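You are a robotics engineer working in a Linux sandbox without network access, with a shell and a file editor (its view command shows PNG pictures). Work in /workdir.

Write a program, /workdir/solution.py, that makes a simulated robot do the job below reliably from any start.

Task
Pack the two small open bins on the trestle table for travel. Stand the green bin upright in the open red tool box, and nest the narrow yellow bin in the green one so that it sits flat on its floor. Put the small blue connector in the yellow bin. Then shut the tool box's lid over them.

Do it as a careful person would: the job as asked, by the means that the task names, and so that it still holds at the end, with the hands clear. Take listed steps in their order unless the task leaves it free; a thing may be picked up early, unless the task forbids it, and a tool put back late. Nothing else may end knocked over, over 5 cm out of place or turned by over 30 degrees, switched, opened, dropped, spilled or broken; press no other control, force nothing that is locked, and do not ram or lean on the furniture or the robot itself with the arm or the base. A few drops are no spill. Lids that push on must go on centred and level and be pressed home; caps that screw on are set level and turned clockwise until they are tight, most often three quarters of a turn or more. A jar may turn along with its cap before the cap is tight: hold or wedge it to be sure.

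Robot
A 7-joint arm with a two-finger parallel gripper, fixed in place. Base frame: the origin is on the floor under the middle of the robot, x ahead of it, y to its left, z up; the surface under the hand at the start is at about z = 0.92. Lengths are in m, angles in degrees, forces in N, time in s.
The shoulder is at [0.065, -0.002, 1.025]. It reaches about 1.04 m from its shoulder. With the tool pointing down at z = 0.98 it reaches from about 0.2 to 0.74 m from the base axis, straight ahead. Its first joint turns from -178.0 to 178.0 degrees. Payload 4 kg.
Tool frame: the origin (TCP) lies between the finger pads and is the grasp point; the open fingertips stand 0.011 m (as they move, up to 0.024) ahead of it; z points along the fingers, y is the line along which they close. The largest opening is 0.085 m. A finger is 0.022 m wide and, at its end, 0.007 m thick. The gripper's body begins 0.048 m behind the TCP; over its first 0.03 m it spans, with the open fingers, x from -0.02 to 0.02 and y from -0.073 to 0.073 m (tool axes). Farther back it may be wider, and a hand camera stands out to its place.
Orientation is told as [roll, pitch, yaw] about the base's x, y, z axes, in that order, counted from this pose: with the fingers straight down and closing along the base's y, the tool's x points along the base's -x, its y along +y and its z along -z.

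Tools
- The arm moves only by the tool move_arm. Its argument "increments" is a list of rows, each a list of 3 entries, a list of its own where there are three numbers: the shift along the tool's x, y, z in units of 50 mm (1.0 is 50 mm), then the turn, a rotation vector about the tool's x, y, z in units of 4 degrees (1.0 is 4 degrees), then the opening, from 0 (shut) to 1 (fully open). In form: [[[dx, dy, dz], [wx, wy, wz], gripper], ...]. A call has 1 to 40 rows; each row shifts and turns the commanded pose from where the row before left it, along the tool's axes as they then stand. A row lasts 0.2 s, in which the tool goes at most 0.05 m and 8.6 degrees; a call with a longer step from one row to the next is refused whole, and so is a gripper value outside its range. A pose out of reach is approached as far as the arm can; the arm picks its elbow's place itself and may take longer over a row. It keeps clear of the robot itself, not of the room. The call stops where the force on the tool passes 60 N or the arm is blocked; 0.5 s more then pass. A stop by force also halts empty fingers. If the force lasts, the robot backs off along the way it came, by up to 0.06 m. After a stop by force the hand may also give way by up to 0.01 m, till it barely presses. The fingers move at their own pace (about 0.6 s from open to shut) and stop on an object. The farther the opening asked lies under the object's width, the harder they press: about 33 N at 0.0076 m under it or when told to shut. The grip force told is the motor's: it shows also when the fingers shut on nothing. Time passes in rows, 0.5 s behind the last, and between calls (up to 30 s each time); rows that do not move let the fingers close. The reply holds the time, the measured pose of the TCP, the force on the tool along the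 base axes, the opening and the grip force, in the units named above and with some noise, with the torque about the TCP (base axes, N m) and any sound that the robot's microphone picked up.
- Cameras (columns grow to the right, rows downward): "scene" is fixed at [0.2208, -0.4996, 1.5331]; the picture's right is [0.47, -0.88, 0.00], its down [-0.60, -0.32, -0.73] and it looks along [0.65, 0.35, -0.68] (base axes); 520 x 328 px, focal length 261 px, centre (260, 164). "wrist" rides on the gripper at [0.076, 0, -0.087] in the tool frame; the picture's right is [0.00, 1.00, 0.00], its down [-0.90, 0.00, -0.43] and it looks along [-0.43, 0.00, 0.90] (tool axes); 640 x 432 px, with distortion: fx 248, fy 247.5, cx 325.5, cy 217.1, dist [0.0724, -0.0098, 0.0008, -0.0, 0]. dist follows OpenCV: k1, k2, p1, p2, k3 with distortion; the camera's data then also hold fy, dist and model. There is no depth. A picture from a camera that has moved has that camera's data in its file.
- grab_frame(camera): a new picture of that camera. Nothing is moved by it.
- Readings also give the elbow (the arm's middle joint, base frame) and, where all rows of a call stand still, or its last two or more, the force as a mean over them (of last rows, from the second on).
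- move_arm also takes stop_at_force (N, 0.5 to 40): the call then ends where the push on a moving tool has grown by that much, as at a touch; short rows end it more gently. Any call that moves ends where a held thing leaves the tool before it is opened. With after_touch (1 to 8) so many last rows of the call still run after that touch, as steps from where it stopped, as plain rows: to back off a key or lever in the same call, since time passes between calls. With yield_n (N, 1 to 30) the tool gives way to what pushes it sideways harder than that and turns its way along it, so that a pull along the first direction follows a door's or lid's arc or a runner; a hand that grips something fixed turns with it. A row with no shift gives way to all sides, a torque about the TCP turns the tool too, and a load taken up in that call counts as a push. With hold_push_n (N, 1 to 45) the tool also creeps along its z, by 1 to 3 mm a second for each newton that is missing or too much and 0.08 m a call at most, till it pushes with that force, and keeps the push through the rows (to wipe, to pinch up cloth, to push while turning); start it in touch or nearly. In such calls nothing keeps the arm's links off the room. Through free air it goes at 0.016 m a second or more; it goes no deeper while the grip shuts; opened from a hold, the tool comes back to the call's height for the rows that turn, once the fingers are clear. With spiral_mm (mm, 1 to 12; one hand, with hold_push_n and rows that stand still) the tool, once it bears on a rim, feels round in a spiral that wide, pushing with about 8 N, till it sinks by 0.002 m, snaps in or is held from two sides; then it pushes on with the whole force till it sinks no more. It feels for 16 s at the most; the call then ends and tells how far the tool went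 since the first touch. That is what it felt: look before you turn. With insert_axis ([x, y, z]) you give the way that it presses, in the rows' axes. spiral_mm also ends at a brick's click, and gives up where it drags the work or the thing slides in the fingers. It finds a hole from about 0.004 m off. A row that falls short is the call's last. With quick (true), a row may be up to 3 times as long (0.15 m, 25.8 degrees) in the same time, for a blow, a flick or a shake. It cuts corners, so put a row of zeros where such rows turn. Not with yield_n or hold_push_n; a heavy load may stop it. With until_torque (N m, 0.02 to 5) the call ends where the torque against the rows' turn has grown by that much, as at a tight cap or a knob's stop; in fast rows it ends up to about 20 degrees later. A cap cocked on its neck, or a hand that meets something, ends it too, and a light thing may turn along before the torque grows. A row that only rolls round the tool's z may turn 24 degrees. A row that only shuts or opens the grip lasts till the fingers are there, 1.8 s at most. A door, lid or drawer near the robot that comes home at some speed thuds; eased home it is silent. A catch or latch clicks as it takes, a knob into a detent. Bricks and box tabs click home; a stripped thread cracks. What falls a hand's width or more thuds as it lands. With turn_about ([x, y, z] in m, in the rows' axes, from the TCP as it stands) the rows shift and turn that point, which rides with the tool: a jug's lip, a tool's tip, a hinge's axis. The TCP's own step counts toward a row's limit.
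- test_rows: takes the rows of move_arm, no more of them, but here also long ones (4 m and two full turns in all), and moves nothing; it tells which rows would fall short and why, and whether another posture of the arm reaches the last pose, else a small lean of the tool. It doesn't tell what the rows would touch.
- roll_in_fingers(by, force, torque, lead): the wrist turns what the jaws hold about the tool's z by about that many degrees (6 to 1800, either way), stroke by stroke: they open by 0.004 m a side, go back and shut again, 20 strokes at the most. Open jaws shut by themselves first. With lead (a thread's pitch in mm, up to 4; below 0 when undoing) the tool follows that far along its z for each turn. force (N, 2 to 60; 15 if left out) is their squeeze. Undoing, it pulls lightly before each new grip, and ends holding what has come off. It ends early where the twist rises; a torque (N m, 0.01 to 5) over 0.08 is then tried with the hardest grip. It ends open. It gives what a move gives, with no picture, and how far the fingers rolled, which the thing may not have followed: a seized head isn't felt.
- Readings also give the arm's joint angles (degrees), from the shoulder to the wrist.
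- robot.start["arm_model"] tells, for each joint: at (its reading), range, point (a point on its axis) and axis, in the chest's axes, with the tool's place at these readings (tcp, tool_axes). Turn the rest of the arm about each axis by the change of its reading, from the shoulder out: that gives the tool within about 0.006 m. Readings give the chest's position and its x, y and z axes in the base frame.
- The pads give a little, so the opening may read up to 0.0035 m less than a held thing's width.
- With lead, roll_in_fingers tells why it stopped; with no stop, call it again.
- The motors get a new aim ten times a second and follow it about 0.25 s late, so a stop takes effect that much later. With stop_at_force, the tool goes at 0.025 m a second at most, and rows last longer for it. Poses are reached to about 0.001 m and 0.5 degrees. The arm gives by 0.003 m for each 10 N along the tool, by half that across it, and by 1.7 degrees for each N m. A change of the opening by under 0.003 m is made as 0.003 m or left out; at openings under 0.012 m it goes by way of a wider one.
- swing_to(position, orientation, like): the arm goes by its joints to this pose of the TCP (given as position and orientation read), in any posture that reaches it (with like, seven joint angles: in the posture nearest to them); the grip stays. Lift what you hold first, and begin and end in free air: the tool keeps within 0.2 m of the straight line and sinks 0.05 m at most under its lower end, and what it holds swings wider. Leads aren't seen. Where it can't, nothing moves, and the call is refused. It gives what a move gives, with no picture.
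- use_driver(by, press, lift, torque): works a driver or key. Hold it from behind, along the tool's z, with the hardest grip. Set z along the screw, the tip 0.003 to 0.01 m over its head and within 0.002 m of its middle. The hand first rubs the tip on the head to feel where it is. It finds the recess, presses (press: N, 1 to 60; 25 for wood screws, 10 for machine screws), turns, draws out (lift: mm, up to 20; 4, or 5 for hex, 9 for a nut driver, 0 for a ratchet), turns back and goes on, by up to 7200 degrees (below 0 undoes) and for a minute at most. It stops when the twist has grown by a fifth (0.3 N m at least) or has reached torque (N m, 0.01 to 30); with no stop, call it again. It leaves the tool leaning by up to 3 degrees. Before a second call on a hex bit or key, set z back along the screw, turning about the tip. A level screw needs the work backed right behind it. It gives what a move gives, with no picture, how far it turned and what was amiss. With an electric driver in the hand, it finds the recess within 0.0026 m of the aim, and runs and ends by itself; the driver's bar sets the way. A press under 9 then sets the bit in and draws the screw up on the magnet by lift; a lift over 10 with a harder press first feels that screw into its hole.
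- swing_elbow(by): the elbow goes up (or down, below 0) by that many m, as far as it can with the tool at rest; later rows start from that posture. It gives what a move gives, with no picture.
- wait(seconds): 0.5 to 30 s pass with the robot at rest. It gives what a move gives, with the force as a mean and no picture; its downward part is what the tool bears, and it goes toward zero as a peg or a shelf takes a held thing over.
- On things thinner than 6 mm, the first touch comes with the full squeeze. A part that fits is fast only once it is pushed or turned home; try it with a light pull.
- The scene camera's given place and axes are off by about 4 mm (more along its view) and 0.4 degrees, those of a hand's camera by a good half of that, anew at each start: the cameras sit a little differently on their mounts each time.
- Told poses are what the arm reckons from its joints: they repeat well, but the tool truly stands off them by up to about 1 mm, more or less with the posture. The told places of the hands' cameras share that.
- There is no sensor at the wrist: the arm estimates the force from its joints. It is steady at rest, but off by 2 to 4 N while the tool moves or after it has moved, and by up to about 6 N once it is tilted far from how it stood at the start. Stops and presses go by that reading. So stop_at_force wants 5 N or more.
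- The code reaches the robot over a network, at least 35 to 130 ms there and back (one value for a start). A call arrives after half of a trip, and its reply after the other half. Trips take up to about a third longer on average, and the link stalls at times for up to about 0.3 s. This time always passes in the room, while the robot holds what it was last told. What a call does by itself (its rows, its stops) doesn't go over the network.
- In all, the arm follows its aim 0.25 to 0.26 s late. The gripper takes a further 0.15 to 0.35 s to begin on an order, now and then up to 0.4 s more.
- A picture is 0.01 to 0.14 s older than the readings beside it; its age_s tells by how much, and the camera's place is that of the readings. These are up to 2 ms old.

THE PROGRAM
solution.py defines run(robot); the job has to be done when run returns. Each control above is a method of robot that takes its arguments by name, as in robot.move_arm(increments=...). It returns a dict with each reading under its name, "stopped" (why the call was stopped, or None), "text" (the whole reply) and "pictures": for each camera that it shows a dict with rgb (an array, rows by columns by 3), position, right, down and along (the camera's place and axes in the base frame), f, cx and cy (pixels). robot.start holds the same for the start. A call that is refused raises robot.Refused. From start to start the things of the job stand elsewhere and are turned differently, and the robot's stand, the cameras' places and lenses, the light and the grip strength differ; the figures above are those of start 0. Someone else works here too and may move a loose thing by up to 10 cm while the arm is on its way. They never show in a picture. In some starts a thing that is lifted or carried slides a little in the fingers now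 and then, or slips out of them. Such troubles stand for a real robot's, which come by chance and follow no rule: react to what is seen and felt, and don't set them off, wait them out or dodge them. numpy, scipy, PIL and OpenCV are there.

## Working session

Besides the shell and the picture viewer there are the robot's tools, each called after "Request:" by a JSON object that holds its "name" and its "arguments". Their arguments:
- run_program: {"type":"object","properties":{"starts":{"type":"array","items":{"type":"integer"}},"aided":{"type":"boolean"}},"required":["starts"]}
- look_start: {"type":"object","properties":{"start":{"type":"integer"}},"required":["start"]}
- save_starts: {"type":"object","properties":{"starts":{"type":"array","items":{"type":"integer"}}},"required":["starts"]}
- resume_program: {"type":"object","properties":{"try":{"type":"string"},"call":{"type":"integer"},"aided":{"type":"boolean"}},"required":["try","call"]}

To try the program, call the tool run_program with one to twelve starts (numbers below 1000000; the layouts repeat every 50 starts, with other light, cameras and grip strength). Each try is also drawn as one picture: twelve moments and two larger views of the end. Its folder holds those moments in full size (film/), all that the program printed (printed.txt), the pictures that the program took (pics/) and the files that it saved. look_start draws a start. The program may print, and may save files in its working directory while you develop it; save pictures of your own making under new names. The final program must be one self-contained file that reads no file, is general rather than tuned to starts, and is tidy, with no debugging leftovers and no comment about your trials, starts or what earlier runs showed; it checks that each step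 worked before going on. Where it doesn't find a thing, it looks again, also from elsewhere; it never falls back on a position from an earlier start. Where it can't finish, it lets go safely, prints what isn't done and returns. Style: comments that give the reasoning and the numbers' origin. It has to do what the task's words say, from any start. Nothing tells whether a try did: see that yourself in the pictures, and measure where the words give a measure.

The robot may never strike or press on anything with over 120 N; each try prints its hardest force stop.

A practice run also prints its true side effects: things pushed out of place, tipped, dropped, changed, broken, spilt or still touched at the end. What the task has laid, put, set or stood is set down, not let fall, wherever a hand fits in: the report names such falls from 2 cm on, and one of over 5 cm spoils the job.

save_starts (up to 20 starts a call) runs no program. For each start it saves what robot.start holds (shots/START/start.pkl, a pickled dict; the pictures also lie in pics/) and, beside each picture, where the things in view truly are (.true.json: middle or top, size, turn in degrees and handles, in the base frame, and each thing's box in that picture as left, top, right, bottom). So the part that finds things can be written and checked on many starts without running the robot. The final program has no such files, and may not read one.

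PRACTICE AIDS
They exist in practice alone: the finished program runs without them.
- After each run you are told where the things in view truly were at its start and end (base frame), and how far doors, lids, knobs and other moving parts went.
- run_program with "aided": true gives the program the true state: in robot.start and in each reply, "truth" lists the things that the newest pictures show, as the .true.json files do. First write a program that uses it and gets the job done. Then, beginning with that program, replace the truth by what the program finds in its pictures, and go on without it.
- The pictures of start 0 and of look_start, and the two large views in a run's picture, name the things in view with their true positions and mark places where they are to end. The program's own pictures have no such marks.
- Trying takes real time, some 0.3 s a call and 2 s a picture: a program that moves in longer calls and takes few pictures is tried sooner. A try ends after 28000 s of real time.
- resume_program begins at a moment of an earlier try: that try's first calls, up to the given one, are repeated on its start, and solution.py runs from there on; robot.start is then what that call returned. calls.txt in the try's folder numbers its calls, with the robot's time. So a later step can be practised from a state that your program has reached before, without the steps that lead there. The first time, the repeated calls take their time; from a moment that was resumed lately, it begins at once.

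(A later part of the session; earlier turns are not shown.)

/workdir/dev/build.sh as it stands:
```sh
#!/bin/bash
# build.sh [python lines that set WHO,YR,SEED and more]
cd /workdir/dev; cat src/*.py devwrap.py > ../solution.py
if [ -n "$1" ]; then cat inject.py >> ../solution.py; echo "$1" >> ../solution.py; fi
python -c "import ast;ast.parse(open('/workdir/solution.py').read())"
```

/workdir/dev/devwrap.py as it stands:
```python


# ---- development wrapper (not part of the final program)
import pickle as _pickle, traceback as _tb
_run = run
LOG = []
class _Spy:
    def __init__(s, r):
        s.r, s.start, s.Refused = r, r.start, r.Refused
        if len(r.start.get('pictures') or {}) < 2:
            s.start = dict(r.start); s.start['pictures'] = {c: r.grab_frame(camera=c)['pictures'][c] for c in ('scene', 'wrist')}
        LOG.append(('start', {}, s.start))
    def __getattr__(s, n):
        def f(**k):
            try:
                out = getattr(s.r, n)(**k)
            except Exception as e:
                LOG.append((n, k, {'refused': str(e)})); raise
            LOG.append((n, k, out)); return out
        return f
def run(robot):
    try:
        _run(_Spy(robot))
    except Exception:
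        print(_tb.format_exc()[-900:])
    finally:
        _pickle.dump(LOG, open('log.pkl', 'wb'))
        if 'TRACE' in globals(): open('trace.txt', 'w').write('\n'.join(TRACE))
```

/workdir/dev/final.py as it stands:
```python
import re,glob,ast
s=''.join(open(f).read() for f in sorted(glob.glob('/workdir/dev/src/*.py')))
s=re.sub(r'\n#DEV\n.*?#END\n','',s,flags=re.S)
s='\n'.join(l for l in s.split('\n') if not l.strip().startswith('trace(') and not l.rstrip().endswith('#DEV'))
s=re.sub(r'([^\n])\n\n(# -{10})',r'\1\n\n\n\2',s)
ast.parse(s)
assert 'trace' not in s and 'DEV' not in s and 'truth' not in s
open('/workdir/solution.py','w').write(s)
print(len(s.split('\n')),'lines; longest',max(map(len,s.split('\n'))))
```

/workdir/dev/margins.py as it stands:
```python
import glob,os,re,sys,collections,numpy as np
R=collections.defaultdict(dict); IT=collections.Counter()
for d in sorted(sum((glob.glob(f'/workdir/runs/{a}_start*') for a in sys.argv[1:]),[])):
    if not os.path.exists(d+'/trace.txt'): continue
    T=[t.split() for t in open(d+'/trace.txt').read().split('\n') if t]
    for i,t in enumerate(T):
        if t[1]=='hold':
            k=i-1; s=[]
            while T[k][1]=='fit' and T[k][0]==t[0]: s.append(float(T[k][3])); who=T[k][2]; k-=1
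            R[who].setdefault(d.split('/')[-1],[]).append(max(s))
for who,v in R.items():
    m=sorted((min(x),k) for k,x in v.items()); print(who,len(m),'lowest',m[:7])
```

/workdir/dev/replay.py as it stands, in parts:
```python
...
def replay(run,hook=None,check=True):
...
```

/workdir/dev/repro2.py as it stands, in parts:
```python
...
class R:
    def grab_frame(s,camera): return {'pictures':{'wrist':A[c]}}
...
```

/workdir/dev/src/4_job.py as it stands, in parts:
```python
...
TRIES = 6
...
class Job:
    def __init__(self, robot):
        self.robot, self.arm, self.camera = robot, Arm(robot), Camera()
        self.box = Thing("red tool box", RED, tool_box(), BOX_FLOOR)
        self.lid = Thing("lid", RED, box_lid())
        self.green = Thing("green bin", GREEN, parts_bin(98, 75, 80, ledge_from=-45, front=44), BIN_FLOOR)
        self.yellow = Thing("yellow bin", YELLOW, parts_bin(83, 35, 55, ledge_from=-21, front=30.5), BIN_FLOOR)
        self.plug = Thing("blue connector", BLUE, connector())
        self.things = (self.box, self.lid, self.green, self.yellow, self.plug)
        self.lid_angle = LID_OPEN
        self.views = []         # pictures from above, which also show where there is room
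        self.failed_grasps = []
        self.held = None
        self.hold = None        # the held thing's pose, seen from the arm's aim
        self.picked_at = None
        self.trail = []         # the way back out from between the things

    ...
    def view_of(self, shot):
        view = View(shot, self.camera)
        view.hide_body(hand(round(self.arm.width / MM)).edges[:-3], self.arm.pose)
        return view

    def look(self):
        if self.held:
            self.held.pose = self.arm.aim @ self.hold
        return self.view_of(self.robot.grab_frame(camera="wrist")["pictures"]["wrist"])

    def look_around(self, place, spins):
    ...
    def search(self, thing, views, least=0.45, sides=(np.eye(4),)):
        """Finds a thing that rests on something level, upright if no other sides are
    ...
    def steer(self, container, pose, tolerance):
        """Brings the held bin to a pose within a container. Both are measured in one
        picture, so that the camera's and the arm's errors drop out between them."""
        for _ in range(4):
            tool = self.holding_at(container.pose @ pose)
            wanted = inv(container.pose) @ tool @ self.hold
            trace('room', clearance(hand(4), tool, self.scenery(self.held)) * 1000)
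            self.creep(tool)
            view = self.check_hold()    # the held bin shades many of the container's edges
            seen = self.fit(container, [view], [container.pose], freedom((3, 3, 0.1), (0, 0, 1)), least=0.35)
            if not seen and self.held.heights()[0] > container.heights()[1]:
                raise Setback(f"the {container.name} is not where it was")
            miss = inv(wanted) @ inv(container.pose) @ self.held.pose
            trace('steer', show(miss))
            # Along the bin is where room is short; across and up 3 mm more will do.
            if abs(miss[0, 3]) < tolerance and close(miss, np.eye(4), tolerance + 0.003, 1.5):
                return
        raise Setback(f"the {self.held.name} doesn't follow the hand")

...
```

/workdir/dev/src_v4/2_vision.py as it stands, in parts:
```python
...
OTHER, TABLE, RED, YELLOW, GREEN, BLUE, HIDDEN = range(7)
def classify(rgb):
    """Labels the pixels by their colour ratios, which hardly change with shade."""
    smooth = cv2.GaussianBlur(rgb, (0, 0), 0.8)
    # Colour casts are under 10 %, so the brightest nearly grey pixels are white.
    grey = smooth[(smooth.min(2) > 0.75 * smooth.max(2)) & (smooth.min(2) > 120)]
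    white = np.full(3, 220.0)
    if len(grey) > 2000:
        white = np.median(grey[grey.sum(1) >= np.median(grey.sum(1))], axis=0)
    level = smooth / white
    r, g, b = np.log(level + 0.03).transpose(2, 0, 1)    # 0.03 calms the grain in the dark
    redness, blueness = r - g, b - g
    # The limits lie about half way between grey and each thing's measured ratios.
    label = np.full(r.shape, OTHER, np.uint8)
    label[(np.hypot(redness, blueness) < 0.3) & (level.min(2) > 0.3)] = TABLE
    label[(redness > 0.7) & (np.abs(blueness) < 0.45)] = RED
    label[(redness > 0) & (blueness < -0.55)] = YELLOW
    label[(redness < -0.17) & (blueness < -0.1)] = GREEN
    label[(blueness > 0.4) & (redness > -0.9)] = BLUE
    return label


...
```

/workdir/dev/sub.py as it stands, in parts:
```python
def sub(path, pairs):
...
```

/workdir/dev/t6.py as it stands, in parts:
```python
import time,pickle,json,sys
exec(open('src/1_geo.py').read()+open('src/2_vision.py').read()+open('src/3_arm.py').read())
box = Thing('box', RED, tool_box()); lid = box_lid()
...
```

View /workdir/dev/c.png

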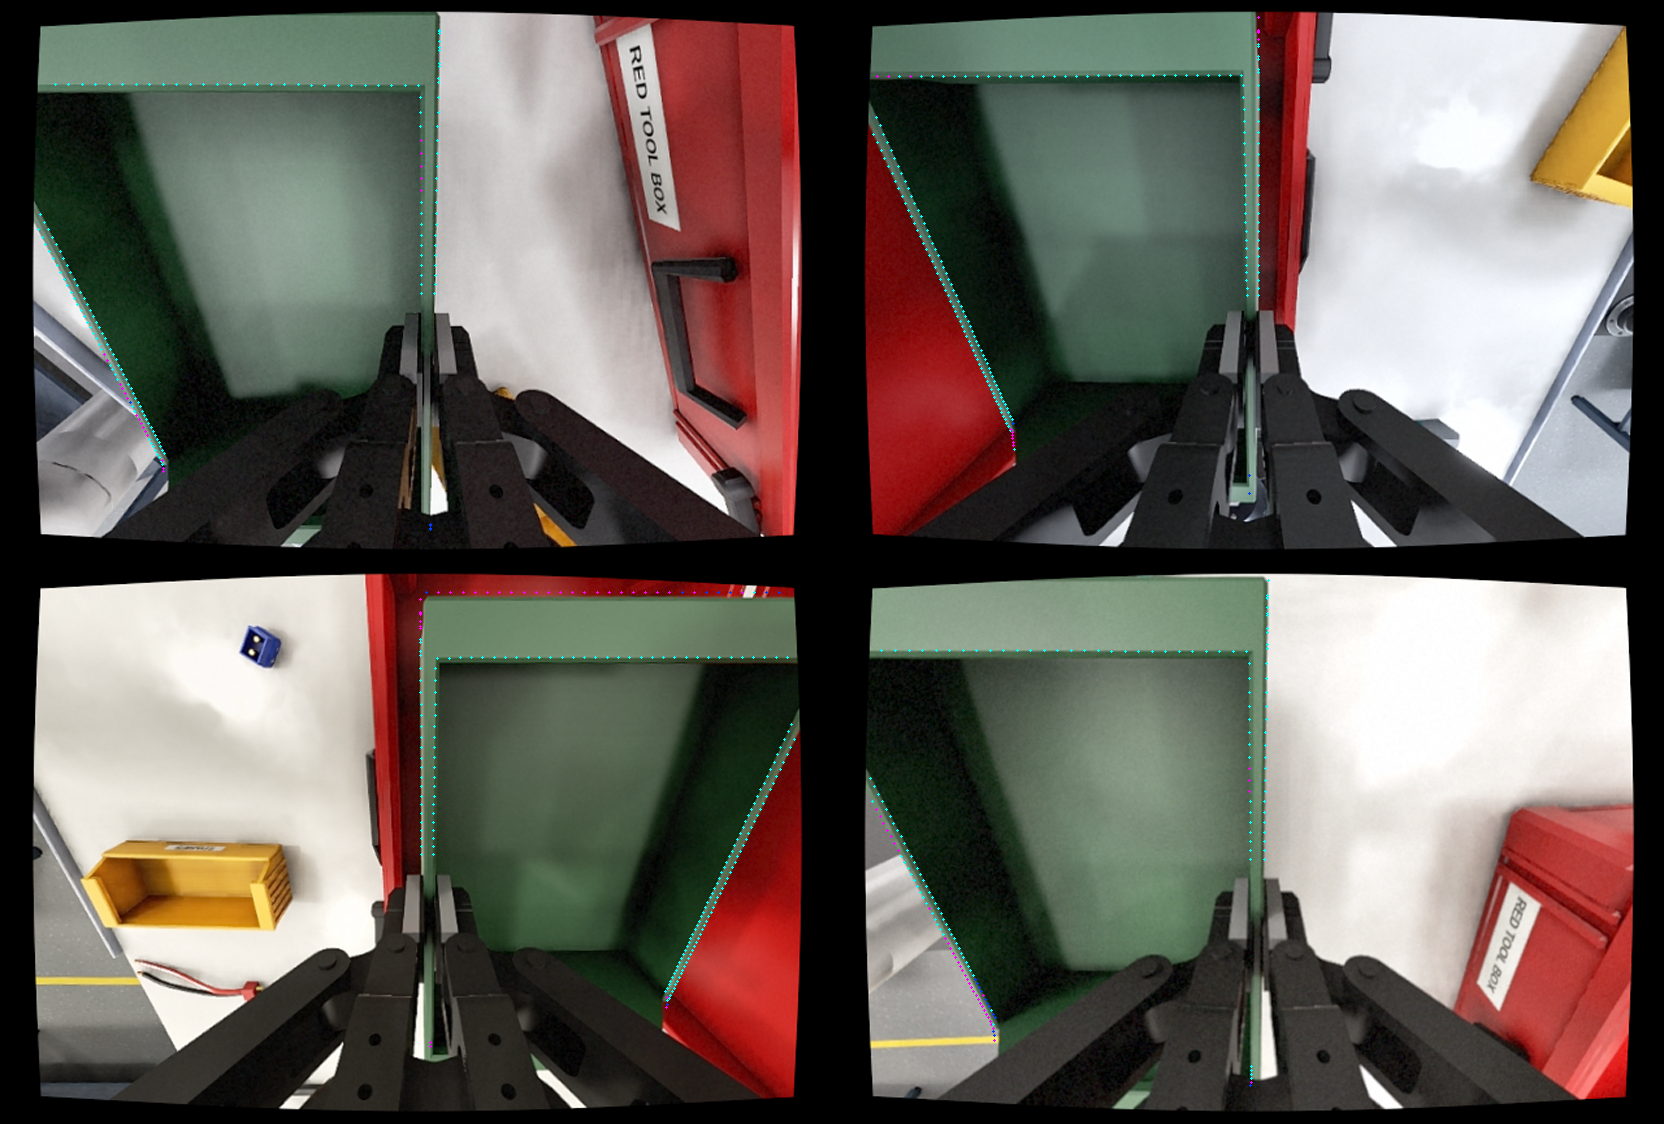

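```bash
cd /workdir/dev && python - <<'E'
from sub import sub
sub('4_job.py',[
("""        self.picked_at = None
""","""        self.eye = None         # and the camera's, at the last picture
        self.picked_at = None
"""),
("""        if self.held:
            self.held.pose = self.arm.aim @ self.hold
        return self.view_of(self.robot.grab_frame(camera="wrist")["pictures"]["wrist"])
""","""        view = self.view_of(self.robot.grab_frame(camera="wrist")["pictures"]["wrist"])
        before, self.eye = self.eye, inv(self.arm.aim) @ view.told
        if self.held:   # it rides with the camera, wherever the arm has settled about its aim
            self.hold = self.eye @ inv(before) @ self.hold
            self.held.pose = self.arm.aim @ self.hold
        return view
"""),
("""        picture, so that the camera's and the arm's errors drop out between them.\"\"\"
        for _ in range(4):
""","""        picture, so that the camera's and the arm's errors drop out between them. The
        arm settles only to about 1 mm, so a fine tolerance may take several goes.\"\"\"
        for _ in range(2 * TRIES):
"""),
])
sub('2_vision.py',[("(redness > 0) & (blueness < -0.55)] = YELLOW","(redness > -0.1) & (blueness < -0.55)] = YELLOW    # in glare its red and green both clip")])
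E
cat > holds.py <<'E'
from replay import *
import re
for run in sys.argv[1:]:
    try: replay(run)
    except Exception as e: print('ERR',repr(e))
    T=[t for t in lib.TRACE]; out=[]
    for i,t in enumerate(T):
        if ' hold ' in t:
            k=i-1; s=[]
            while ' fit ' in T[k] and T[k].split()[0]==t.split()[0]: s.append((float(T[k].split()[3]),T[k])); k-=1
            b=max(s); out.append('%s%s %.2f/%d z%s'%(b[1].split()[2][0],t.split()[0],b[0],len(s),re.search(r'err \[(.*?)\]',b[1]).group(1).split()[2]))
    print(run,' | '.join(out))
E
(python holds.py 026_start35 021_start70 021_start64 021_start69 &  python holds.py 026_start36 022_start76 021_start65 021_start72; wait)
```

```text
Trying again: the held thing left the tool.
Trying again: the held thing left the tool.
END Diverged('110 move_arm')
026_start35 g17 0.94/1 z-0.3 | g20 0.93/1 z-0.5 | g22 0.94/1 z-0.9 | g24 0.92/1 z-0.7 | y40 0.97/1 z0.4 | y42 0.92/1 z0.4 | y44 0.97/1 z0.6 | y46 0.97/1 z1.2 | y48 0.85/1 z0.9 | y52 0.85/1 z0.9
Trying again: the arm fell short of its aim.
END Diverged('64 move_arm')
021_start70 g17 0.97/10 z0.1 | g19 0.92/1 z-0.9 | g21 0.90/1 z-1.2 | g23 0.84/1 z-2.2 | y39 0.94/1 z1.8 | y43 0.93/1 z1.6 | y45 0.96/1 z2.0 | y47 0.96/1 z1.2 | y49 0.96/1 z1.2 | y53 0.89/1 z1.6
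Trying again: the force on the tool changed by as much as was asked.
END Diverged('31 move_arm')
021_start64 g17 0.70/10 z-0.3 | g19 0.94/10 z-0.3 | g21 0.75/1 z-3.5 | g23 0.77/10 z-3.8 | g25 0.63/11 z-3.2
END Diverged('78 move_arm')
021_start69 g17 0.95/1 z-0.4 | g19 0.90/1 z-0.2 | g21 0.87/1 z0.0 | g23 0.86/1 z0.1 | y46 0.96/1 z0.6 | y48 0.92/10 z1.3 | y50 0.96/1 z1.0 | y52 0.93/1 z1.0 | y54 0.95/1 z0.6 | y56 0.95/1 z1.3 | y60 0.94/1 z1.5
Trying again: the blue connector is not in sight.
END Diverged('75 move_arm')
026_start36 g21 0.86/1 z0.5 | g23 0.88/1 z0.2 | g25 0.86/1 z-0.3 | g27 0.85/1 z0.1 | y43 0.95/1 z1.3 | y45 0.93/1 z1.6 | y47 0.95/1 z1.3 | y49 0.95/1 z1.5 | y51 0.80/1 z1.7 | y55 0.78/1 z1.9
Trying again: the held thing left the tool.
Trying again: the green bin has to be stood on the table to take it by its tall wall.
Done.
022_start76 g23 0.87/1 z0.1 | g77 0.95/1 z-0.6 | g80 0.93/1 z-0.6 | g82 0.91/1 z-0.3 | g84 0.85/1 z-0.1 | y100 0.98/1 z0.7 | y102 0.94/1 z2.2 | y104 0.96/1 z2.0 | y106 0.96/1 z2.4 | y108 0.96/1 z1.9 | y110 0.96/1 z1.6 | y114 0.90/1 z1.7
Trying again: the held thing left the tool.
Trying again: the held thing left the tool.
END Diverged('95 move_arm')
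021_start65 g17 0.93/1 z-0.6 | g19 0.95/1 z-0.9 | y46 0.95/1 z-0.1 | y48 0.92/1 z0.2 | y50 0.97/1 z0.5 | y52 0.95/1 z0.4 | y54 0.83/1 z0.2 | y58 0.83/1 z0.0
Trying again: the held thing left the tool.
END Diverged('72 grab_frame')
021_start72 g17 0.91/1 z-0.1 | g19 0.88/10 z0.2 | g21 0.89/1 z0.5 | g23 0.86/1 z-0.0 | y39 0.95/1 z1.4 | y58 0.97/1 z0.8 | y60 0.91/1 z1.6 | y62 0.95/1 z1.8 | y64 0.95/1 z2.0 | y66 0.95/1 z1.6 | y68 0.90/1 z1.2 | y70 0.91/1 z1.4
```

```bash
cd /workdir/dev && ./build.sh
```

```text
(no output)
```

Request:
{"name": "run_program", "arguments": {"starts": [230,232,234,235,236,239,305,311,318,323], "aided": true}}

```text
start 230: the program ran to its end; ended at 196 s after 95 calls; force stops 0; side effects: none; picture: runs/027_start230/film.png
truly, at the start (base frame, m): parts bin middle [0.357, 0.028, 0.96], turned -127.0 degrees; red tool box inside top [0.68, -0.1, 0.927], turned -90.0 degrees; parts bin middle [0.417, -0.213, 0.947], turned 178.0 degrees; battery connector middle [0.506, -0.074, 0.932], turned 95.0 degrees; red tool box lid middle [0.828, -0.1, 1.105], turned to 100.0 degrees (shut 0.0, open 100.0); red tool box latch middle [0.57, -0.235, 0.994], turned to 80.0 degrees (shut 0.0, open 80.0); hexacopter fourth motor middle [0.274, 0.261, 1.044], turned to 0.0 degrees (shut 0.0, open 360.0); hexacopter fifth motor middle [0.629, 0.152, 1.039], turned to 0.0 degrees (shut 0.0, open 360.0); red tool box middle [0.67, -0.1, 0.964], turned -90.0 degrees; far right folding arm middle [0.606, 0.213, 1.195], turned to -0.0 degrees (shut 0.0, open 72.0); right folding arm middle [0.331, 0.305, 1.193], turned to -0.0 degrees (shut 0.0, open 70.0); battery lead middle [0.321, -0.369, 0.93], turned -90.0 degrees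; satellite antenna middle [0.44, -0.4, 0.949], turned -90.0 degrees
truly, at the end (base frame, m): red tool box lid middle [0.678, -0.1, 1.036], turned to -0.0 degrees (shut 0.0, open 100.0); red tool box latch middle [0.57, -0.235, 0.994], turned to 80.0 degrees (shut 0.0, open 80.0); satellite antenna middle [0.44, -0.4, 0.949], turned -90.0 degrees; battery lead middle [0.321, -0.369, 0.93], turned -90.0 degrees; red tool box middle [0.67, -0.1, 0.964], turned -90.0 degrees; hexacopter fifth motor middle [0.629, 0.152, 1.039], turned to 0.0 degrees (shut 0.0, open 360.0); far right folding arm middle [0.606, 0.213, 1.195], turned to -0.0 degrees (shut 0.0, open 72.0)
truly, parts that move: red tool box lid turns from 0 (shut) to 100 (open) degrees: 100 at the start, -0 to 100 on the way, -0 at the end; red tool box latch turns from 0 (shut) to 80 (open) degrees: 80 at the start, 80 to 80 on the way, 80 at the end; hexacopter fourth motor turns from 0 (shut) to 360 (open) degrees: 0 at the start, 0 to 0 on the way, 0 at the end; hexacopter fifth motor turns from 0 (shut) to 360 (open) degrees: 0 at the start, 0 to 0 on the way, 0 at the end; far right folding arm turns from 0 (shut) to 72 (open) degrees: -0 at the start, -0 to -0 on the way, -0 at the end; right folding arm turns from 0 (shut) to 70 (open) degrees: -0 at the start, -0 to -0 on the way, -0 at the end; far left folding arm turns from 0 (shut) to 64 (open) degrees: -0 at the start, -0 to -0 on the way, -0 at the end; hexacopter sixth motor turns from 0 (shut) to 360 (open) degrees: 0 at the start, 0 to 0 on the way, 0 at the end
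Done.

start 232: the program ran to its end; ended at 188 s after 104 calls; force stops 0; side effects: none; picture: runs/027_start232/film.png
truly, at the start (base frame, m): parts bin middle [0.405, 0.089, 0.96], turned -9.0 degrees; red tool box inside top [0.73, -0.05, 0.927], turned -90.0 degrees; parts bin middle [0.453, -0.177, 0.947], turned 64.0 degrees; battery connector middle [0.581, -0.222, 0.932], turned -88.0 degrees; red tool box lid middle [0.878, -0.05, 1.105], turned to 100.0 degrees (shut 0.0, open 100.0); red tool box latch middle [0.62, -0.185, 0.994], turned to 80.0 degrees (shut 0.0, open 80.0); battery lead middle [0.371, -0.319, 0.93], turned -90.0 degrees; hexacopter fourth motor middle [0.324, 0.311, 1.044], turned to 0.0 degrees (shut 0.0, open 360.0); satellite antenna middle [0.49, -0.35, 0.949], turned -90.0 degrees; right folding arm middle [0.381, 0.355, 1.193], turned to -0.0 degrees (shut 0.0, open 70.0); hexacopter fifth motor middle [0.679, 0.202, 1.039], turned to 0.0 degrees (shut 0.0, open 360.0); red tool box middle [0.72, -0.05, 0.964], turned -90.0 degrees; far right folding arm middle [0.656, 0.263, 1.195], turned to -0.0 degrees (shut 0.0, open 72.0)
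truly, at the end (base frame, m): red tool box lid middle [0.728, -0.05, 1.036], turned to -0.0 degrees (shut 0.0, open 100.0); red tool box latch middle [0.62, -0.185, 0.994], turned to 80.0 degrees (shut 0.0, open 80.0); satellite antenna middle [0.49, -0.35, 0.949], turned -90.0 degrees; battery lead middle [0.371, -0.319, 0.93], turned -90.0 degrees; red tool box middle [0.72, -0.05, 0.964], turned -90.0 degrees; hexacopter fifth motor middle [0.679, 0.202, 1.039], turned to 0.0 degrees (shut 0.0, open 360.0); far right folding arm middle [0.656, 0.263, 1.195], turned to -0.0 degrees (shut 0.0, open 72.0); hexacopter fourth motor middle [0.324, 0.311, 1.044], turned to 0.0 degrees (shut 0.0, open 360.0); right folding arm middle [0.381, 0.355, 1.193], turned to -0.0 degrees (shut 0.0, open 70.0)
truly, parts that move: red tool box lid turns from 0 (shut) to 100 (open) degrees: 100 at the start, -0 to 100 on the way, -0 at the end; red tool box latch turns from 0 (shut) to 80 (open) degrees: 80 at the start, 80 to 80 on the way, 80 at the end; hexacopter fourth motor turns from 0 (shut) to 360 (open) degrees: 0 at the start, 0 to 0 on the way, 0 at the end; right folding arm turns from 0 (shut) to 70 (open) degrees: -0 at the start, -0 to -0 on the way, -0 at the end; hexacopter fifth motor turns from 0 (shut) to 360 (open) degrees: 0 at the start, 0 to 0 on the way, 0 at the end; far right folding arm turns from 0 (shut) to 72 (open) degrees: -0 at the start, -0 to -0 on the way, -0 at the end; far left folding arm turns from 0 (shut) to 64 (open) degrees: -0 at the start, -0 to -0 on the way, -0 at the end; hexacopter sixth motor turns from 0 (shut) to 360 (open) degrees: 0 at the start, 0 to 0 on the way, 0 at the end
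Done.

start 234: the program ran to its end; ended at 252 s after 130 calls; force stops 0; side effects: none; picture: runs/027_start234/film.png
truly, at the start (base frame, m): parts bin middle [0.377, 0.121, 0.96], turned -172.0 degrees; red tool box inside top [0.68, -0.05, 0.927], turned -90.0 degrees; parts bin middle [0.353, -0.206, 0.947], turned 14.0 degrees; battery connector middle [0.601, -0.37, 0.932], turned 25.0 degrees; red tool box lid middle [0.828, -0.05, 1.105], turned to 100.0 degrees (shut 0.0, open 100.0); red tool box latch middle [0.57, -0.185, 0.994], turned to 80.0 degrees (shut 0.0, open 80.0); battery lead middle [0.321, -0.319, 0.93], turned -90.0 degrees; satellite antenna middle [0.44, -0.35, 0.949], turned -90.0 degrees; red tool box middle [0.67, -0.05, 0.964], turned -90.0 degrees; hexacopter fifth motor middle [0.629, 0.202, 1.039], turned to 0.0 degrees (shut 0.0, open 360.0); hexacopter fourth motor middle [0.274, 0.311, 1.044], turned to 0.0 degrees (shut 0.0, open 360.0); far right folding arm middle [0.606, 0.263, 1.195], turned to -0.0 degrees (shut 0.0, open 72.0); right folding arm middle [0.331, 0.355, 1.193], turned to -0.0 degrees (shut 0.0, open 70.0)
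truly, at the end (base frame, m): red tool box lid middle [0.678, -0.05, 1.036], turned to -0.0 degrees (shut 0.0, open 100.0); red tool box latch middle [0.57, -0.185, 0.994], turned to 80.0 degrees (shut 0.0, open 80.0); satellite antenna middle [0.44, -0.35, 0.949], turned -90.0 degrees; battery lead middle [0.321, -0.319, 0.93], turned -90.0 degrees; red tool box middle [0.67, -0.05, 0.964], turned -90.0 degrees; hexacopter fifth motor middle [0.629, 0.202, 1.039], turned to 0.0 degrees (shut 0.0, open 360.0); far right folding arm middle [0.606, 0.263, 1.195], turned to -0.0 degrees (shut 0.0, open 72.0); hexacopter fourth motor middle [0.274, 0.311, 1.044], turned to 0.0 degrees (shut 0.0, open 360.0); right folding arm middle [0.331, 0.355, 1.193], turned to -0.0 degrees (shut 0.0, open 70.0)
truly, parts that move: red tool box lid turns from 0 (shut) to 100 (open) degrees: 100 at the start, -0 to 100 on the way, -0 at the end; red tool box latch turns from 0 (shut) to 80 (open) degrees: 80 at the start, 80 to 80 on the way, 80 at the end; hexacopter fifth motor turns from 0 (shut) to 360 (open) degrees: 0 at the start, 0 to 0 on the way, 0 at the end; hexacopter fourth motor turns from 0 (shut) to 360 (open) degrees: 0 at the start, 0 to 0 on the way, 0 at the end; far right folding arm turns from 0 (shut) to 72 (open) degrees: -0 at the start, -0 to -0 on the way, -0 at the end; right folding arm turns from 0 (shut) to 70 (open) degrees: -0 at the start, -0 to -0 on the way, -0 at the end; flat blue case latch turns from 0 (shut) to 80 (open) degrees: -0 at the start, -0 to -0 on the way, -0 at the end; far left folding arm turns from 0 (shut) to 64 (open) degrees: -0 at the start, -0 to -0 on the way, -0 at the end
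Trying again: the held thing left the tool.
Trying again: the held thing left the tool.
Done.

start 235: the program ran to its end; ended at 200 s after 98 calls; force stops 0; side effects: none; picture: runs/027_start235/film.png
truly, at the start (base frame, m): parts bin middle [0.396, 0.09, 0.96], turned -116.0 degrees; red tool box inside top [0.68, 0.0, 0.927], turned -90.0 degrees; parts bin middle [0.453, -0.134, 0.947], turned -80.0 degrees; battery connector middle [0.719, -0.238, 0.932], turned 80.0 degrees; red tool box lid middle [0.828, 0.0, 1.105], turned to 100.0 degrees (shut 0.0, open 100.0); red tool box latch middle [0.57, -0.135, 0.994], turned to 80.0 degrees (shut 0.0, open 80.0); battery lead middle [0.321, -0.269, 0.93], turned -90.0 degrees; satellite antenna middle [0.44, -0.3, 0.949], turned -90.0 degrees; red tool box middle [0.67, 0.0, 0.964], turned -90.0 degrees; hexacopter fourth motor middle [0.274, 0.361, 1.044], turned to 0.0 degrees (shut 0.0, open 360.0); far right folding arm middle [0.606, 0.313, 1.195], turned to -0.0 degrees (shut 0.0, open 72.0); right folding arm middle [0.331, 0.405, 1.193], turned to -0.0 degrees (shut 0.0, open 70.0)
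truly, at the end (base frame, m): red tool box lid middle [0.678, 0.0, 1.036], turned to -0.0 degrees (shut 0.0, open 100.0); red tool box latch middle [0.57, -0.135, 0.994], turned to 80.0 degrees (shut 0.0, open 80.0); satellite antenna middle [0.44, -0.3, 0.949], turned -90.0 degrees; battery lead middle [0.321, -0.269, 0.93], turned -90.0 degrees; red tool box middle [0.67, 0.0, 0.964], turned -90.0 degrees; hexacopter fifth motor middle [0.629, 0.252, 1.039], turned to 0.0 degrees (shut 0.0, open 360.0); far right folding arm middle [0.606, 0.313, 1.195], turned to -0.0 degrees (shut 0.0, open 72.0); hexacopter fourth motor middle [0.274, 0.361, 1.044], turned to 0.0 degrees (shut 0.0, open 360.0)
truly, parts that move: red tool box lid turns from 0 (shut) to 100 (open) degrees: 100 at the start, -0 to 100 on the way, -0 at the end; red tool box latch turns from 0 (shut) to 80 (open) degrees: 80 at the start, 80 to 80 on the way, 80 at the end; hexacopter fourth motor turns from 0 (shut) to 360 (open) degrees: 0 at the start, 0 to 0 on the way, 0 at the end; far right folding arm turns from 0 (shut) to 72 (open) degrees: -0 at the start, -0 to -0 on the way, -0 at the end; right folding arm turns from 0 (shut) to 70 (open) degrees: -0 at the start, -0 to -0 on the way, -0 at the end; hexacopter fifth motor turns from 0 (shut) to 360 (open) degrees: 0 at the start, 0 to 0 on the way, 0 at the end; flat blue case latch turns from 0 (shut) to 80 (open) degrees: -0 at the start, -0 to -0 on the way, -0 at the end; far left folding arm turns from 0 (shut) to 64 (open) degrees: -0 at the start, -0 to -0 on the way, -0 at the end
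Done.

start 236: the program ran to its end; ended at 259 s after 122 calls; force stops 0; side effects: none; picture: runs/027_start236/film.png
truly, at the start (base frame, m): parts bin middle [0.394, 0.03, 0.96], turned -94.0 degrees; red tool box inside top [0.68, -0.05, 0.927], turned -90.0 degrees; parts bin middle [0.35, -0.174, 0.947], turned -21.0 degrees; battery connector middle [0.662, -0.235, 0.932], turned -168.0 degrees; red tool box lid middle [0.828, -0.05, 1.105], turned to 100.0 degrees (shut 0.0, open 100.0); red tool box latch middle [0.57, -0.185, 0.994], turned to 80.0 degrees (shut 0.0, open 80.0); battery lead middle [0.321, -0.319, 0.93], turned -90.0 degrees; red tool box middle [0.67, -0.05, 0.964], turned -90.0 degrees; satellite antenna middle [0.44, -0.35, 0.949], turned -90.0 degrees; hexacopter fifth motor middle [0.629, 0.202, 1.039], turned to 0.0 degrees (shut 0.0, open 360.0); hexacopter fourth motor middle [0.274, 0.311, 1.044], turned to 0.0 degrees (shut 0.0, open 360.0); right folding arm middle [0.331, 0.355, 1.193], turned to -0.0 degrees (shut 0.0, open 70.0)
truly, at the end (base frame, m): red tool box lid middle [0.678, -0.05, 1.036], turned to -0.0 degrees (shut 0.0, open 100.0); red tool box latch middle [0.57, -0.185, 0.994], turned to 80.0 degrees (shut 0.0, open 80.0); satellite antenna middle [0.44, -0.35, 0.949], turned -90.0 degrees; battery lead middle [0.321, -0.319, 0.93], turned -90.0 degrees; red tool box middle [0.67, -0.05, 0.964], turned -90.0 degrees; hexacopter fifth motor middle [0.629, 0.202, 1.039], turned to 0.0 degrees (shut 0.0, open 360.0); far right folding arm middle [0.606, 0.263, 1.195], turned to -0.0 degrees (shut 0.0, open 72.0); hexacopter fourth motor middle [0.274, 0.311, 1.044],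 turned to 0.0 degrees (shut 0.0, open 360.0)
truly, parts that move: red tool box lid turns from 0 (shut) to 100 (open) degrees: 100 at the start, -0 to 100 on the way, -0 at the end; red tool box latch turns from 0 (shut) to 80 (open) degrees: 80 at the start, 80 to 80 on the way, 80 at the end; hexacopter fifth motor turns from 0 (shut) to 360 (open) degrees: 0 at the start, 0 to 0 on the way, 0 at the end; hexacopter fourth motor turns from 0 (shut) to 360 (open) degrees: 0 at the start, 0 to 0 on the way, 0 at the end; right folding arm turns from 0 (shut) to 70 (open) degrees: -0 at the start, -0 to -0 on the way, -0 at the end; far right folding arm turns from 0 (shut) to 72 (open) degrees: -0 at the start, -0 to -0 on the way, -0 at the end; flat blue case latch turns from 0 (shut) to 80 (open) degrees: -0 at the start, -0 to -0 on the way, -0 at the end; hexacopter sixth motor turns from 0 (shut) to 360 (open) degrees: 0 at the start, 0 to 0 on the way, 0 at the end
Trying again: the held thing left the tool.
Done.

start 239: the program ran to its end; ended at 231 s after 109 calls; force stops 0; side effects: none; picture: runs/027_start239/film.png
truly, at the start (base frame, m): parts bin middle [0.36, 0.158, 0.96], turned 14.0 degrees; red tool box inside top [0.68, 0.0, 0.927], turned -90.0 degrees; parts bin middle [0.329, -0.02, 0.947], turned 163.0 degrees; battery connector middle [0.551, -0.214, 0.932], turned -85.0 degrees; red tool box lid middle [0.828, 0.0, 1.105], turned to 100.0 degrees (shut 0.0, open 100.0); red tool box latch middle [0.57, -0.135, 0.994], turned to 80.0 degrees (shut 0.0, open 80.0); battery lead middle [0.321, -0.269, 0.93], turned -90.0 degrees; red tool box middle [0.67, 0.0, 0.964], turned -90.0 degrees; satellite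 antenna middle [0.44, -0.3, 0.949], turned -90.0 degrees; hexacopter fifth motor middle [0.629, 0.252, 1.039], turned to 0.0 degrees (shut 0.0, open 360.0); hexacopter fourth motor middle [0.274, 0.361, 1.044], turned to 0.0 degrees (shut 0.0, open 360.0); far right folding arm middle [0.606, 0.313, 1.195], turned to -0.0 degrees (shut 0.0, open 72.0); right folding arm middle [0.331, 0.405, 1.193], turned to -0.0 degrees (shut 0.0, open 70.0)
truly, at the end (base frame, m): red tool box lid middle [0.678, 0.0, 1.036], turned to -0.0 degrees (shut 0.0, open 100.0); red tool box latch middle [0.57, -0.135, 0.994], turned to 80.0 degrees (shut 0.0, open 80.0); satellite antenna middle [0.44, -0.3, 0.949], turned -90.0 degrees; battery lead middle [0.321, -0.269, 0.93], turned -90.0 degrees; red tool box middle [0.67, 0.0, 0.964], turned -90.0 degrees; hexacopter fifth motor middle [0.629, 0.252, 1.039], turned to 0.0 degrees (shut 0.0, open 360.0); far right folding arm middle [0.606, 0.313, 1.195], turned to -0.0 degrees (shut 0.0, open 72.0); hexacopter fourth motor middle [0.274, 0.361, 1.044], turned to 0.0 degrees (shut 0.0, open 360.0)
truly, parts that move: red tool box lid turns from 0 (shut) to 100 (open) degrees: 100 at the start, -0 to 100 on the way, -0 at the end; red tool box latch turns from 0 (shut) to 80 (open) degrees: 80 at the start, 80 to 80 on the way, 80 at the end; hexacopter fifth motor turns from 0 (shut) to 360 (open) degrees: 0 at the start, 0 to 0 on the way, 0 at the end; hexacopter fourth motor turns from 0 (shut) to 360 (open) degrees: 0 at the start, 0 to 0 on the way, 0 at the end; far right folding arm turns from 0 (shut) to 72 (open) degrees: -0 at the start, -0 to -0 on the way, -0 at the end; right folding arm turns from 0 (shut)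 to 70 (open) degrees: -0 at the start, -0 to -0 on the way, -0 at the end; near folding arm turns from 0 (shut) to 74 (open) degrees: -0 at the start, -0 to -0 on the way, -0 at the end; flat blue case latch turns from 0 (shut) to 80 (open) degrees: -0 at the start, -0 to -0 on the way, -0 at the end
Trying again: the green bin is not where it was a moment before.
Done.

start 305: the program ran to its end; ended at 184 s after 90 calls; force stops 0; side effects: none; picture: runs/027_start305/film.png
truly, at the start (base frame, m): parts bin middle [0.417, 0.002, 0.96], turned -9.0 degrees; red tool box inside top [0.68, -0.1, 0.927], turned -90.0 degrees; parts bin middle [0.394, -0.188, 0.947], turned -25.0 degrees; battery connector middle [0.519, -0.17, 0.932], turned 164.0 degrees; red tool box lid middle [0.828, -0.1, 1.105], turned to 100.0 degrees (shut 0.0, open 100.0); red tool box latch middle [0.57, -0.235, 0.994], turned to 80.0 degrees (shut 0.0, open 80.0); red tool box middle [0.67, -0.1, 0.964], turned -90.0 degrees; hexacopter fifth motor middle [0.629, 0.152, 1.039], turned to 0.0 degrees (shut 0.0, open 360.0); far right folding arm middle [0.606, 0.213, 1.195], turned to -0.0 degrees (shut 0.0, open 72.0); satellite antenna middle [0.44, -0.4, 0.949], turned -90.0 degrees; battery lead middle [0.321, -0.369, 0.93], turned -90.0 degrees; hexacopter fourth motor middle [0.274, 0.261, 1.044], turned to 0.0 degrees (shut 0.0, open 360.0); right folding arm middle [0.331, 0.305, 1.193], turned to -0.0 degrees (shut 0.0, open 70.0)
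truly, at the end (base frame, m): red tool box lid middle [0.678, -0.1, 1.036], turned to -0.0 degrees (shut 0.0, open 100.0); red tool box latch middle [0.57, -0.235, 0.994], turned to 80.0 degrees (shut 0.0, open 80.0); satellite antenna middle [0.44, -0.4, 0.949], turned -90.0 degrees; battery lead middle [0.321, -0.369, 0.93], turned -90.0 degrees; red tool box middle [0.67, -0.1, 0.964], turned -90.0 degrees; hexacopter fifth motor middle [0.629, 0.152, 1.039], turned to 0.0 degrees (shut 0.0, open 360.0); far right folding arm middle [0.606, 0.213, 1.195], turned to -0.0 degrees (shut 0.0, open 72.0); hexacopter fourth motor middle [0.274, 0.261, 1.044], turned to 0.0 degrees (shut 0.0, open 360.0)
truly, parts that move: red tool box lid turns from 0 (shut) to 100 (open) degrees: 100 at the start, -0 to 100 on the way, -0 at the end; red tool box latch turns from 0 (shut) to 80 (open) degrees: 80 at the start, 80 to 80 on the way, 80 at the end; hexacopter fifth motor turns from 0 (shut) to 360 (open) degrees: 0 at the start, 0 to 0 on the way, 0 at the end; far right folding arm turns from 0 (shut) to 72 (open) degrees: -0 at the start, -0 to -0 on the way, -0 at the end; hexacopter fourth motor turns from 0 (shut) to 360 (open) degrees: 0 at the start, 0 to 0 on the way, 0 at the end; right folding arm turns from 0 (shut) to 70 (open) degrees: -0 at the start, -0 to -0 on the way, -0 at the end; far left folding arm turns from 0 (shut) to 64 (open) degrees: -0 at the start, -0 to -0 on the way, -0 at the end; hexacopter sixth motor turns from 0 (shut) to 360 (open) degrees: 0 at the start, 0 to 0 on the way, 0 at the end
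Done.

start 311: the program ran to its end; ended at 205 s after 100 calls; force stops 0; side effects: none; picture: runs/027_start311/film.png
truly, at the start (base frame, m): parts bin middle [0.372, 0.134, 0.96], turned -58.0 degrees; red tool box inside top [0.68, 0.0, 0.927], turned -90.0 degrees; parts bin middle [0.468, -0.124, 0.947], turned -93.0 degrees; battery connector middle [0.454, -0.013, 0.932], turned -174.0 degrees; red tool box lid middle [0.828, 0.0, 1.105], turned to 100.0 degrees (shut 0.0, open 100.0); red tool box latch middle [0.57, -0.135, 0.994], turned to 80.0 degrees (shut 0.0, open 80.0); battery lead middle [0.321, -0.269, 0.93], turned -90.0 degrees; red tool box middle [0.67, 0.0, 0.964], turned -90.0 degrees; satellite antenna middle [0.44, -0.3, 0.949], turned -90.0 degrees; hexacopter fifth motor middle [0.629, 0.252, 1.039], turned to 0.0 degrees (shut 0.0, open 360.0); hexacopter fourth motor middle [0.274, 0.361, 1.044], turned to 0.0 degrees (shut 0.0, open 360.0); right folding arm middle [0.331, 0.405, 1.193], turned to -0.0 degrees (shut 0.0, open 70.0)
truly, at the end (base frame, m): red tool box lid middle [0.678, 0.0, 1.036], turned to -0.0 degrees (shut 0.0, open 100.0); red tool box latch middle [0.57, -0.135, 0.994], turned to 80.0 degrees (shut 0.0, open 80.0); satellite antenna middle [0.44, -0.3, 0.949], turned -90.0 degrees; battery lead middle [0.321, -0.269, 0.93], turned -90.0 degrees; red tool box middle [0.67, 0.0, 0.964], turned -90.0 degrees; hexacopter fifth motor middle [0.629, 0.252, 1.039], turned to 0.0 degrees (shut 0.0, open 360.0); far right folding arm middle [0.606, 0.313, 1.195], turned to -0.0 degrees (shut 0.0, open 72.0); hexacopter fourth motor middle [0.274, 0.361, 1.044], turned to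 0.0 degrees (shut 0.0, open 360.0)
truly, parts that move: red tool box lid turns from 0 (shut) to 100 (open) degrees: 100 at the start, -0 to 100 on the way, -0 at the end; red tool box latch turns from 0 (shut) to 80 (open) degrees: 80 at the start, 80 to 80 on the way, 80 at the end; hexacopter fifth motor turns from 0 (shut) to 360 (open) degrees: 0 at the start, 0 to 0 on the way, 0 at the end; hexacopter fourth motor turns from 0 (shut) to 360 (open) degrees: 0 at the start, 0 to 0 on the way, 0 at the end; right folding arm turns from 0 (shut) to 70 (open) degrees: -0 at the start, -0 to -0 on the way, -0 at the end; far right folding arm turns from 0 (shut) to 72 (open) degrees: -0 at the start, -0 to -0 on the way, -0 at the end; far left folding arm turns from 0 (shut) to 64 (open) degrees: -0 at the start, -0 to -0 on the way, -0 at the end; hexacopter sixth motor turns from 0 (shut) to 360 (open) degrees: 0 at the start, 0 to 0 on the way, 0 at the end
Done.

start 318: the program ran to its end; ended at 222 s after 106 calls; force stops 0; side effects: none; picture: runs/027_start318/film.png
truly, at the start (base frame, m): parts bin middle [0.438, 0.099, 0.96], turned 88.0 degrees; red tool box inside top [0.68, 0.0, 0.927], turned -90.0 degrees; parts bin middle [0.414, -0.055, 0.947], turned -180.0 degrees; battery connector middle [0.602, -0.261, 0.932], turned 62.0 degrees; red tool box lid middle [0.828, 0.0, 1.105], turned to 100.0 degrees (shut 0.0, open 100.0); red tool box latch middle [0.57, -0.135, 0.994], turned to 80.0 degrees (shut 0.0, open 80.0); battery lead middle [0.321, -0.269, 0.93], turned -90.0 degrees; satellite antenna middle [0.44, -0.3, 0.949], turned -90.0 degrees; red tool box middle [0.67, 0.0, 0.964], turned -90.0 degrees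; hexacopter fifth motor middle [0.629, 0.252, 1.039], turned to 0.0 degrees (shut 0.0, open 360.0); hexacopter fourth motor middle [0.274, 0.361, 1.044], turned to 0.0 degrees (shut 0.0, open 360.0); right folding arm middle [0.331, 0.405, 1.193], turned to -0.0 degrees (shut 0.0, open 70.0)
truly, at the end (base frame, m): red tool box lid middle [0.678, 0.0, 1.036], turned to -0.0 degrees (shut 0.0, open 100.0); red tool box latch middle [0.57, -0.135, 0.994], turned to 80.0 degrees (shut 0.0, open 80.0); satellite antenna middle [0.44, -0.3, 0.949], turned -90.0 degrees; battery lead middle [0.321, -0.269, 0.93], turned -90.0 degrees; red tool box middle [0.67, 0.0, 0.964], turned -90.0 degrees; hexacopter fifth motor middle [0.629, 0.252, 1.039], turned to 0.0 degrees (shut 0.0, open 360.0); far right folding arm middle [0.606, 0.313, 1.195], turned to -0.0 degrees (shut 0.0, open 72.0); hexacopter fourth motor middle [0.274, 0.361, 1.044], turned to 0.0 degrees (shut 0.0, open 360.0)
truly, parts that move: red tool box lid turns from 0 (shut) to 100 (open) degrees: 100 at the start, -0 to 100 on the way, -0 at the end; red tool box latch turns from 0 (shut) to 80 (open) degrees: 80 at the start, 80 to 80 on the way, 80 at the end; hexacopter fifth motor turns from 0 (shut) to 360 (open) degrees: 0 at the start, 0 to 0 on the way, 0 at the end; hexacopter fourth motor turns from 0 (shut) to 360 (open) degrees: 0 at the start, 0 to 0 on the way, 0 at the end; right folding arm turns from 0 (shut) to 70 (open) degrees: -0 at the start, -0 to -0 on the way, -0 at the end; far right folding arm turns from 0 (shut) to 72 (open) degrees: -0 at the start, -0 to -0 on the way, -0 at the end; flat blue case latch turns from 0 (shut) to 80 (open) degrees: -0 at the start,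 -0 to -0 on the way, -0 at the end; far left folding arm turns from 0 (shut) to 64 (open) degrees: -0 at the start, -0 to -0 on the way, -0 at the end
Trying again: the held thing left the tool.
Done.

start 323: the program ran to its end; ended at 185 s after 91 calls; force stops 0; side effects: none; picture: runs/027_start323/film.png
truly, at the start (base frame, m): parts bin middle [0.36, 0.0, 0.96], turned -90.0 degrees; red tool box inside top [0.68, -0.1, 0.927], turned -90.0 degrees; parts bin middle [0.404, -0.209, 0.947], turned -176.0 degrees; battery connector middle [0.4, -0.145, 0.932], turned 174.0 degrees; red tool box lid middle [0.828, -0.1, 1.105], turned to 100.0 degrees (shut 0.0, open 100.0); red tool box latch middle [0.57, -0.235, 0.994], turned to 80.0 degrees (shut 0.0, open 80.0); red tool box middle [0.67, -0.1, 0.964], turned -90.0 degrees; hexacopter fifth motor middle [0.629, 0.152, 1.039], turned to 0.0 degrees (shut 0.0, open 360.0); far right folding arm middle [0.606, 0.213, 1.195], turned to -0.0 degrees (shut 0.0, open 72.0); satellite antenna middle [0.44, -0.4, 0.949], turned -90.0 degrees; battery lead middle [0.321, -0.369, 0.93], turned -90.0 degrees; hexacopter fourth motor middle [0.274, 0.261, 1.044], turned to 0.0 degrees (shut 0.0, open 360.0); right folding arm middle [0.331, 0.305, 1.193], turned to -0.0 degrees (shut 0.0, open 70.0)
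truly, at the end (base frame, m): red tool box lid middle [0.678, -0.1, 1.036], turned to -0.0 degrees (shut 0.0, open 100.0); red tool box latch middle [0.57, -0.235, 0.994], turned to 80.0 degrees (shut 0.0, open 80.0); satellite antenna middle [0.44, -0.4, 0.949], turned -90.0 degrees; battery lead middle [0.321, -0.369, 0.93], turned -90.0 degrees; red tool box middle [0.67, -0.1, 0.964], turned -90.0 degrees; hexacopter fifth motor middle [0.629, 0.152, 1.039], turned to 0.0 degrees (shut 0.0, open 360.0); far right folding arm middle [0.606, 0.213, 1.195], turned to -0.0 degrees (shut 0.0, open 72.0); hexacopter fourth motor middle [0.274, 0.261, 1.044], turned to 0.0 degrees (shut 0.0, open 360.0)
truly, parts that move: red tool box lid turns from 0 (shut) to 100 (open) degrees: 100 at the start, -0 to 100 on the way, -0 at the end; red tool box latch turns from 0 (shut) to 80 (open) degrees: 80 at the start, 80 to 80 on the way, 80 at the end; hexacopter fifth motor turns from 0 (shut) to 360 (open) degrees: 0 at the start, 0 to 0 on the way, 0 at the end; far right folding arm turns from 0 (shut) to 72 (open) degrees: -0 at the start, -0 to -0 on the way, -0 at the end; hexacopter fourth motor turns from 0 (shut) to 360 (open) degrees: 0 at the start, 0 to 0 on the way, 0 at the end; right folding arm turns from 0 (shut) to 70 (open) degrees: -0 at the start, -0 to -0 on the way, -0 at the end; far left folding arm turns from 0 (shut) to 64 (open) degrees: -0 at the start, -0 to -0 on the way, -0 at the end; hexacopter sixth motor turns from 0 (shut) to 360 (open) degrees: 0 at the start, 0 to 0 on the way, 0 at the end
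Done.
```

```bash
cd /workdir/dev && python summ.py 027 | cut -c1-230; python margins.py 027; python final.py
```

```text
027_start230 g z0.967 t0 y z0.958 t0 p z0.947 t0 d1 | down -0.45* 1.68* 0.86* | room 15 11 15 15 15 14 | rm 8.0 8.0 8.0 8.0 4.2 | lid ['99.54', '-0.83']
027_start232 g z0.967 t0 y z0.958 t0 p z0.947 t0 d1 | down -1.02* 1.10* 2.60* | room 15 9 15 15 15 15 15 15 14 | rm 8.0 8.0 8.0 8.0 8.0 3.8 | lid ['100.58', '-1.03']
027_start234 g z0.967 t0 y z0.958 t0 p z0.947 t0 d1 | down -1.70* 0.84* 4.96* | room 15 10 15 15 15 13 | rm 8.0 8.0 8.0 8.0 8.0 4.0 | lid ['100.12', '100.11', '100.01', '-0.83']
     40 SETBACK the held thing left the tool [0.4004, -0.085, 1.1115] t 78.0
     59 SETBACK the held thing left the tool [0.4004, -0.0892, 1.1118] t 111.8
027_start235 g z0.967 t0 y z0.958 t0 p z0.947 t0 d1 | down -0.81* 1.12* 1.23* | room 15 9 15 15 15 15 15 12 | rm 8.0 8.0 8.0 8.0 2.1 | lid ['98.82', '-0.79']
027_start236 g z0.967 t0 y z0.958 t0 p z0.947 t0 d1 | down -2.09* 2.10* 3.54* | room 15 10 15 15 15 15 13 | rm 8.0 8.0 8.0 8.0 8.0 4.9 | lid ['97.59', '97.72', '-0.82']
     44 SETBACK the held thing left the tool [0.6486, -0.0449, 1.1117] t 88.5
027_start239 g z0.967 t0 y z0.958 t0 p z0.947 t0 d2 | down -2.00* 1.01* 1.33* | room 15 8 15 15 15 13 | rm 8.0 8.0 8.0 8.0 8.0 4.4 | lid ['99.76', '99.45', '-0.90']
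     15 SETBACK the green bin is not where it was a moment before [0.3986, 0.1974, 1.1101] t 43.1
027_start305 g z0.967 t0 y z0.958 t0 p z0.947 t0 d1 | down -1.28* 1.85* 2.15* | room 15 9 15 15 15 12 | rm 8.0 8.0 8.0 3.8 | lid ['99.27', '-0.84']
027_start311 g z0.967 t0 y z0.958 t0 p z0.947 t0 d1 | down 1.60* 4.85* 3.87* | room 15 10 15 15 15 15 13 | rm 8.0 7.4 8.0 8.0 8.0 3.9 | lid ['96.87', '-0.93']
027_start318 g z0.967 t0 y z0.958 t0 p z0.947 t0 d1 | down 1.73* 0.94* | room 15 8 15 15 15 11 | rm 8.0 8.0 8.0 8.0 8.0 4.8 | lid ['99.66', '99.60', '-0.85']
     28 SETBACK the held thing left the tool [0.6122, -0.0004, 1.0699] t 50.4
027_start323 g z0.967 t0 y z0.958 t0 p z0.947 t0 d2 | down -0.71* 0.52* 0.97* | room 15 9 15 15 15 13 | rm 8.0 8.0 8.0 5.7 | lid ['97.38', '-0.96']
green 10 lowest [(0.71, '027_start239'), (0.74, '027_start232'), (0.76, '027_start234'), (0.76, '027_start323'), (0.78, '027_start230'), (0.79, '027_start305'), (0.81, '027_start311')]
yellow 10 lowest [(0.69, '027_start311'), (0.69, '027_start318'), (0.82, '027_start236'), (0.84, '027_start305'), (0.85, '027_start230'), (0.85, '027_start232'), (0.85, '027_start234')]
1319 lines; longest 118
```

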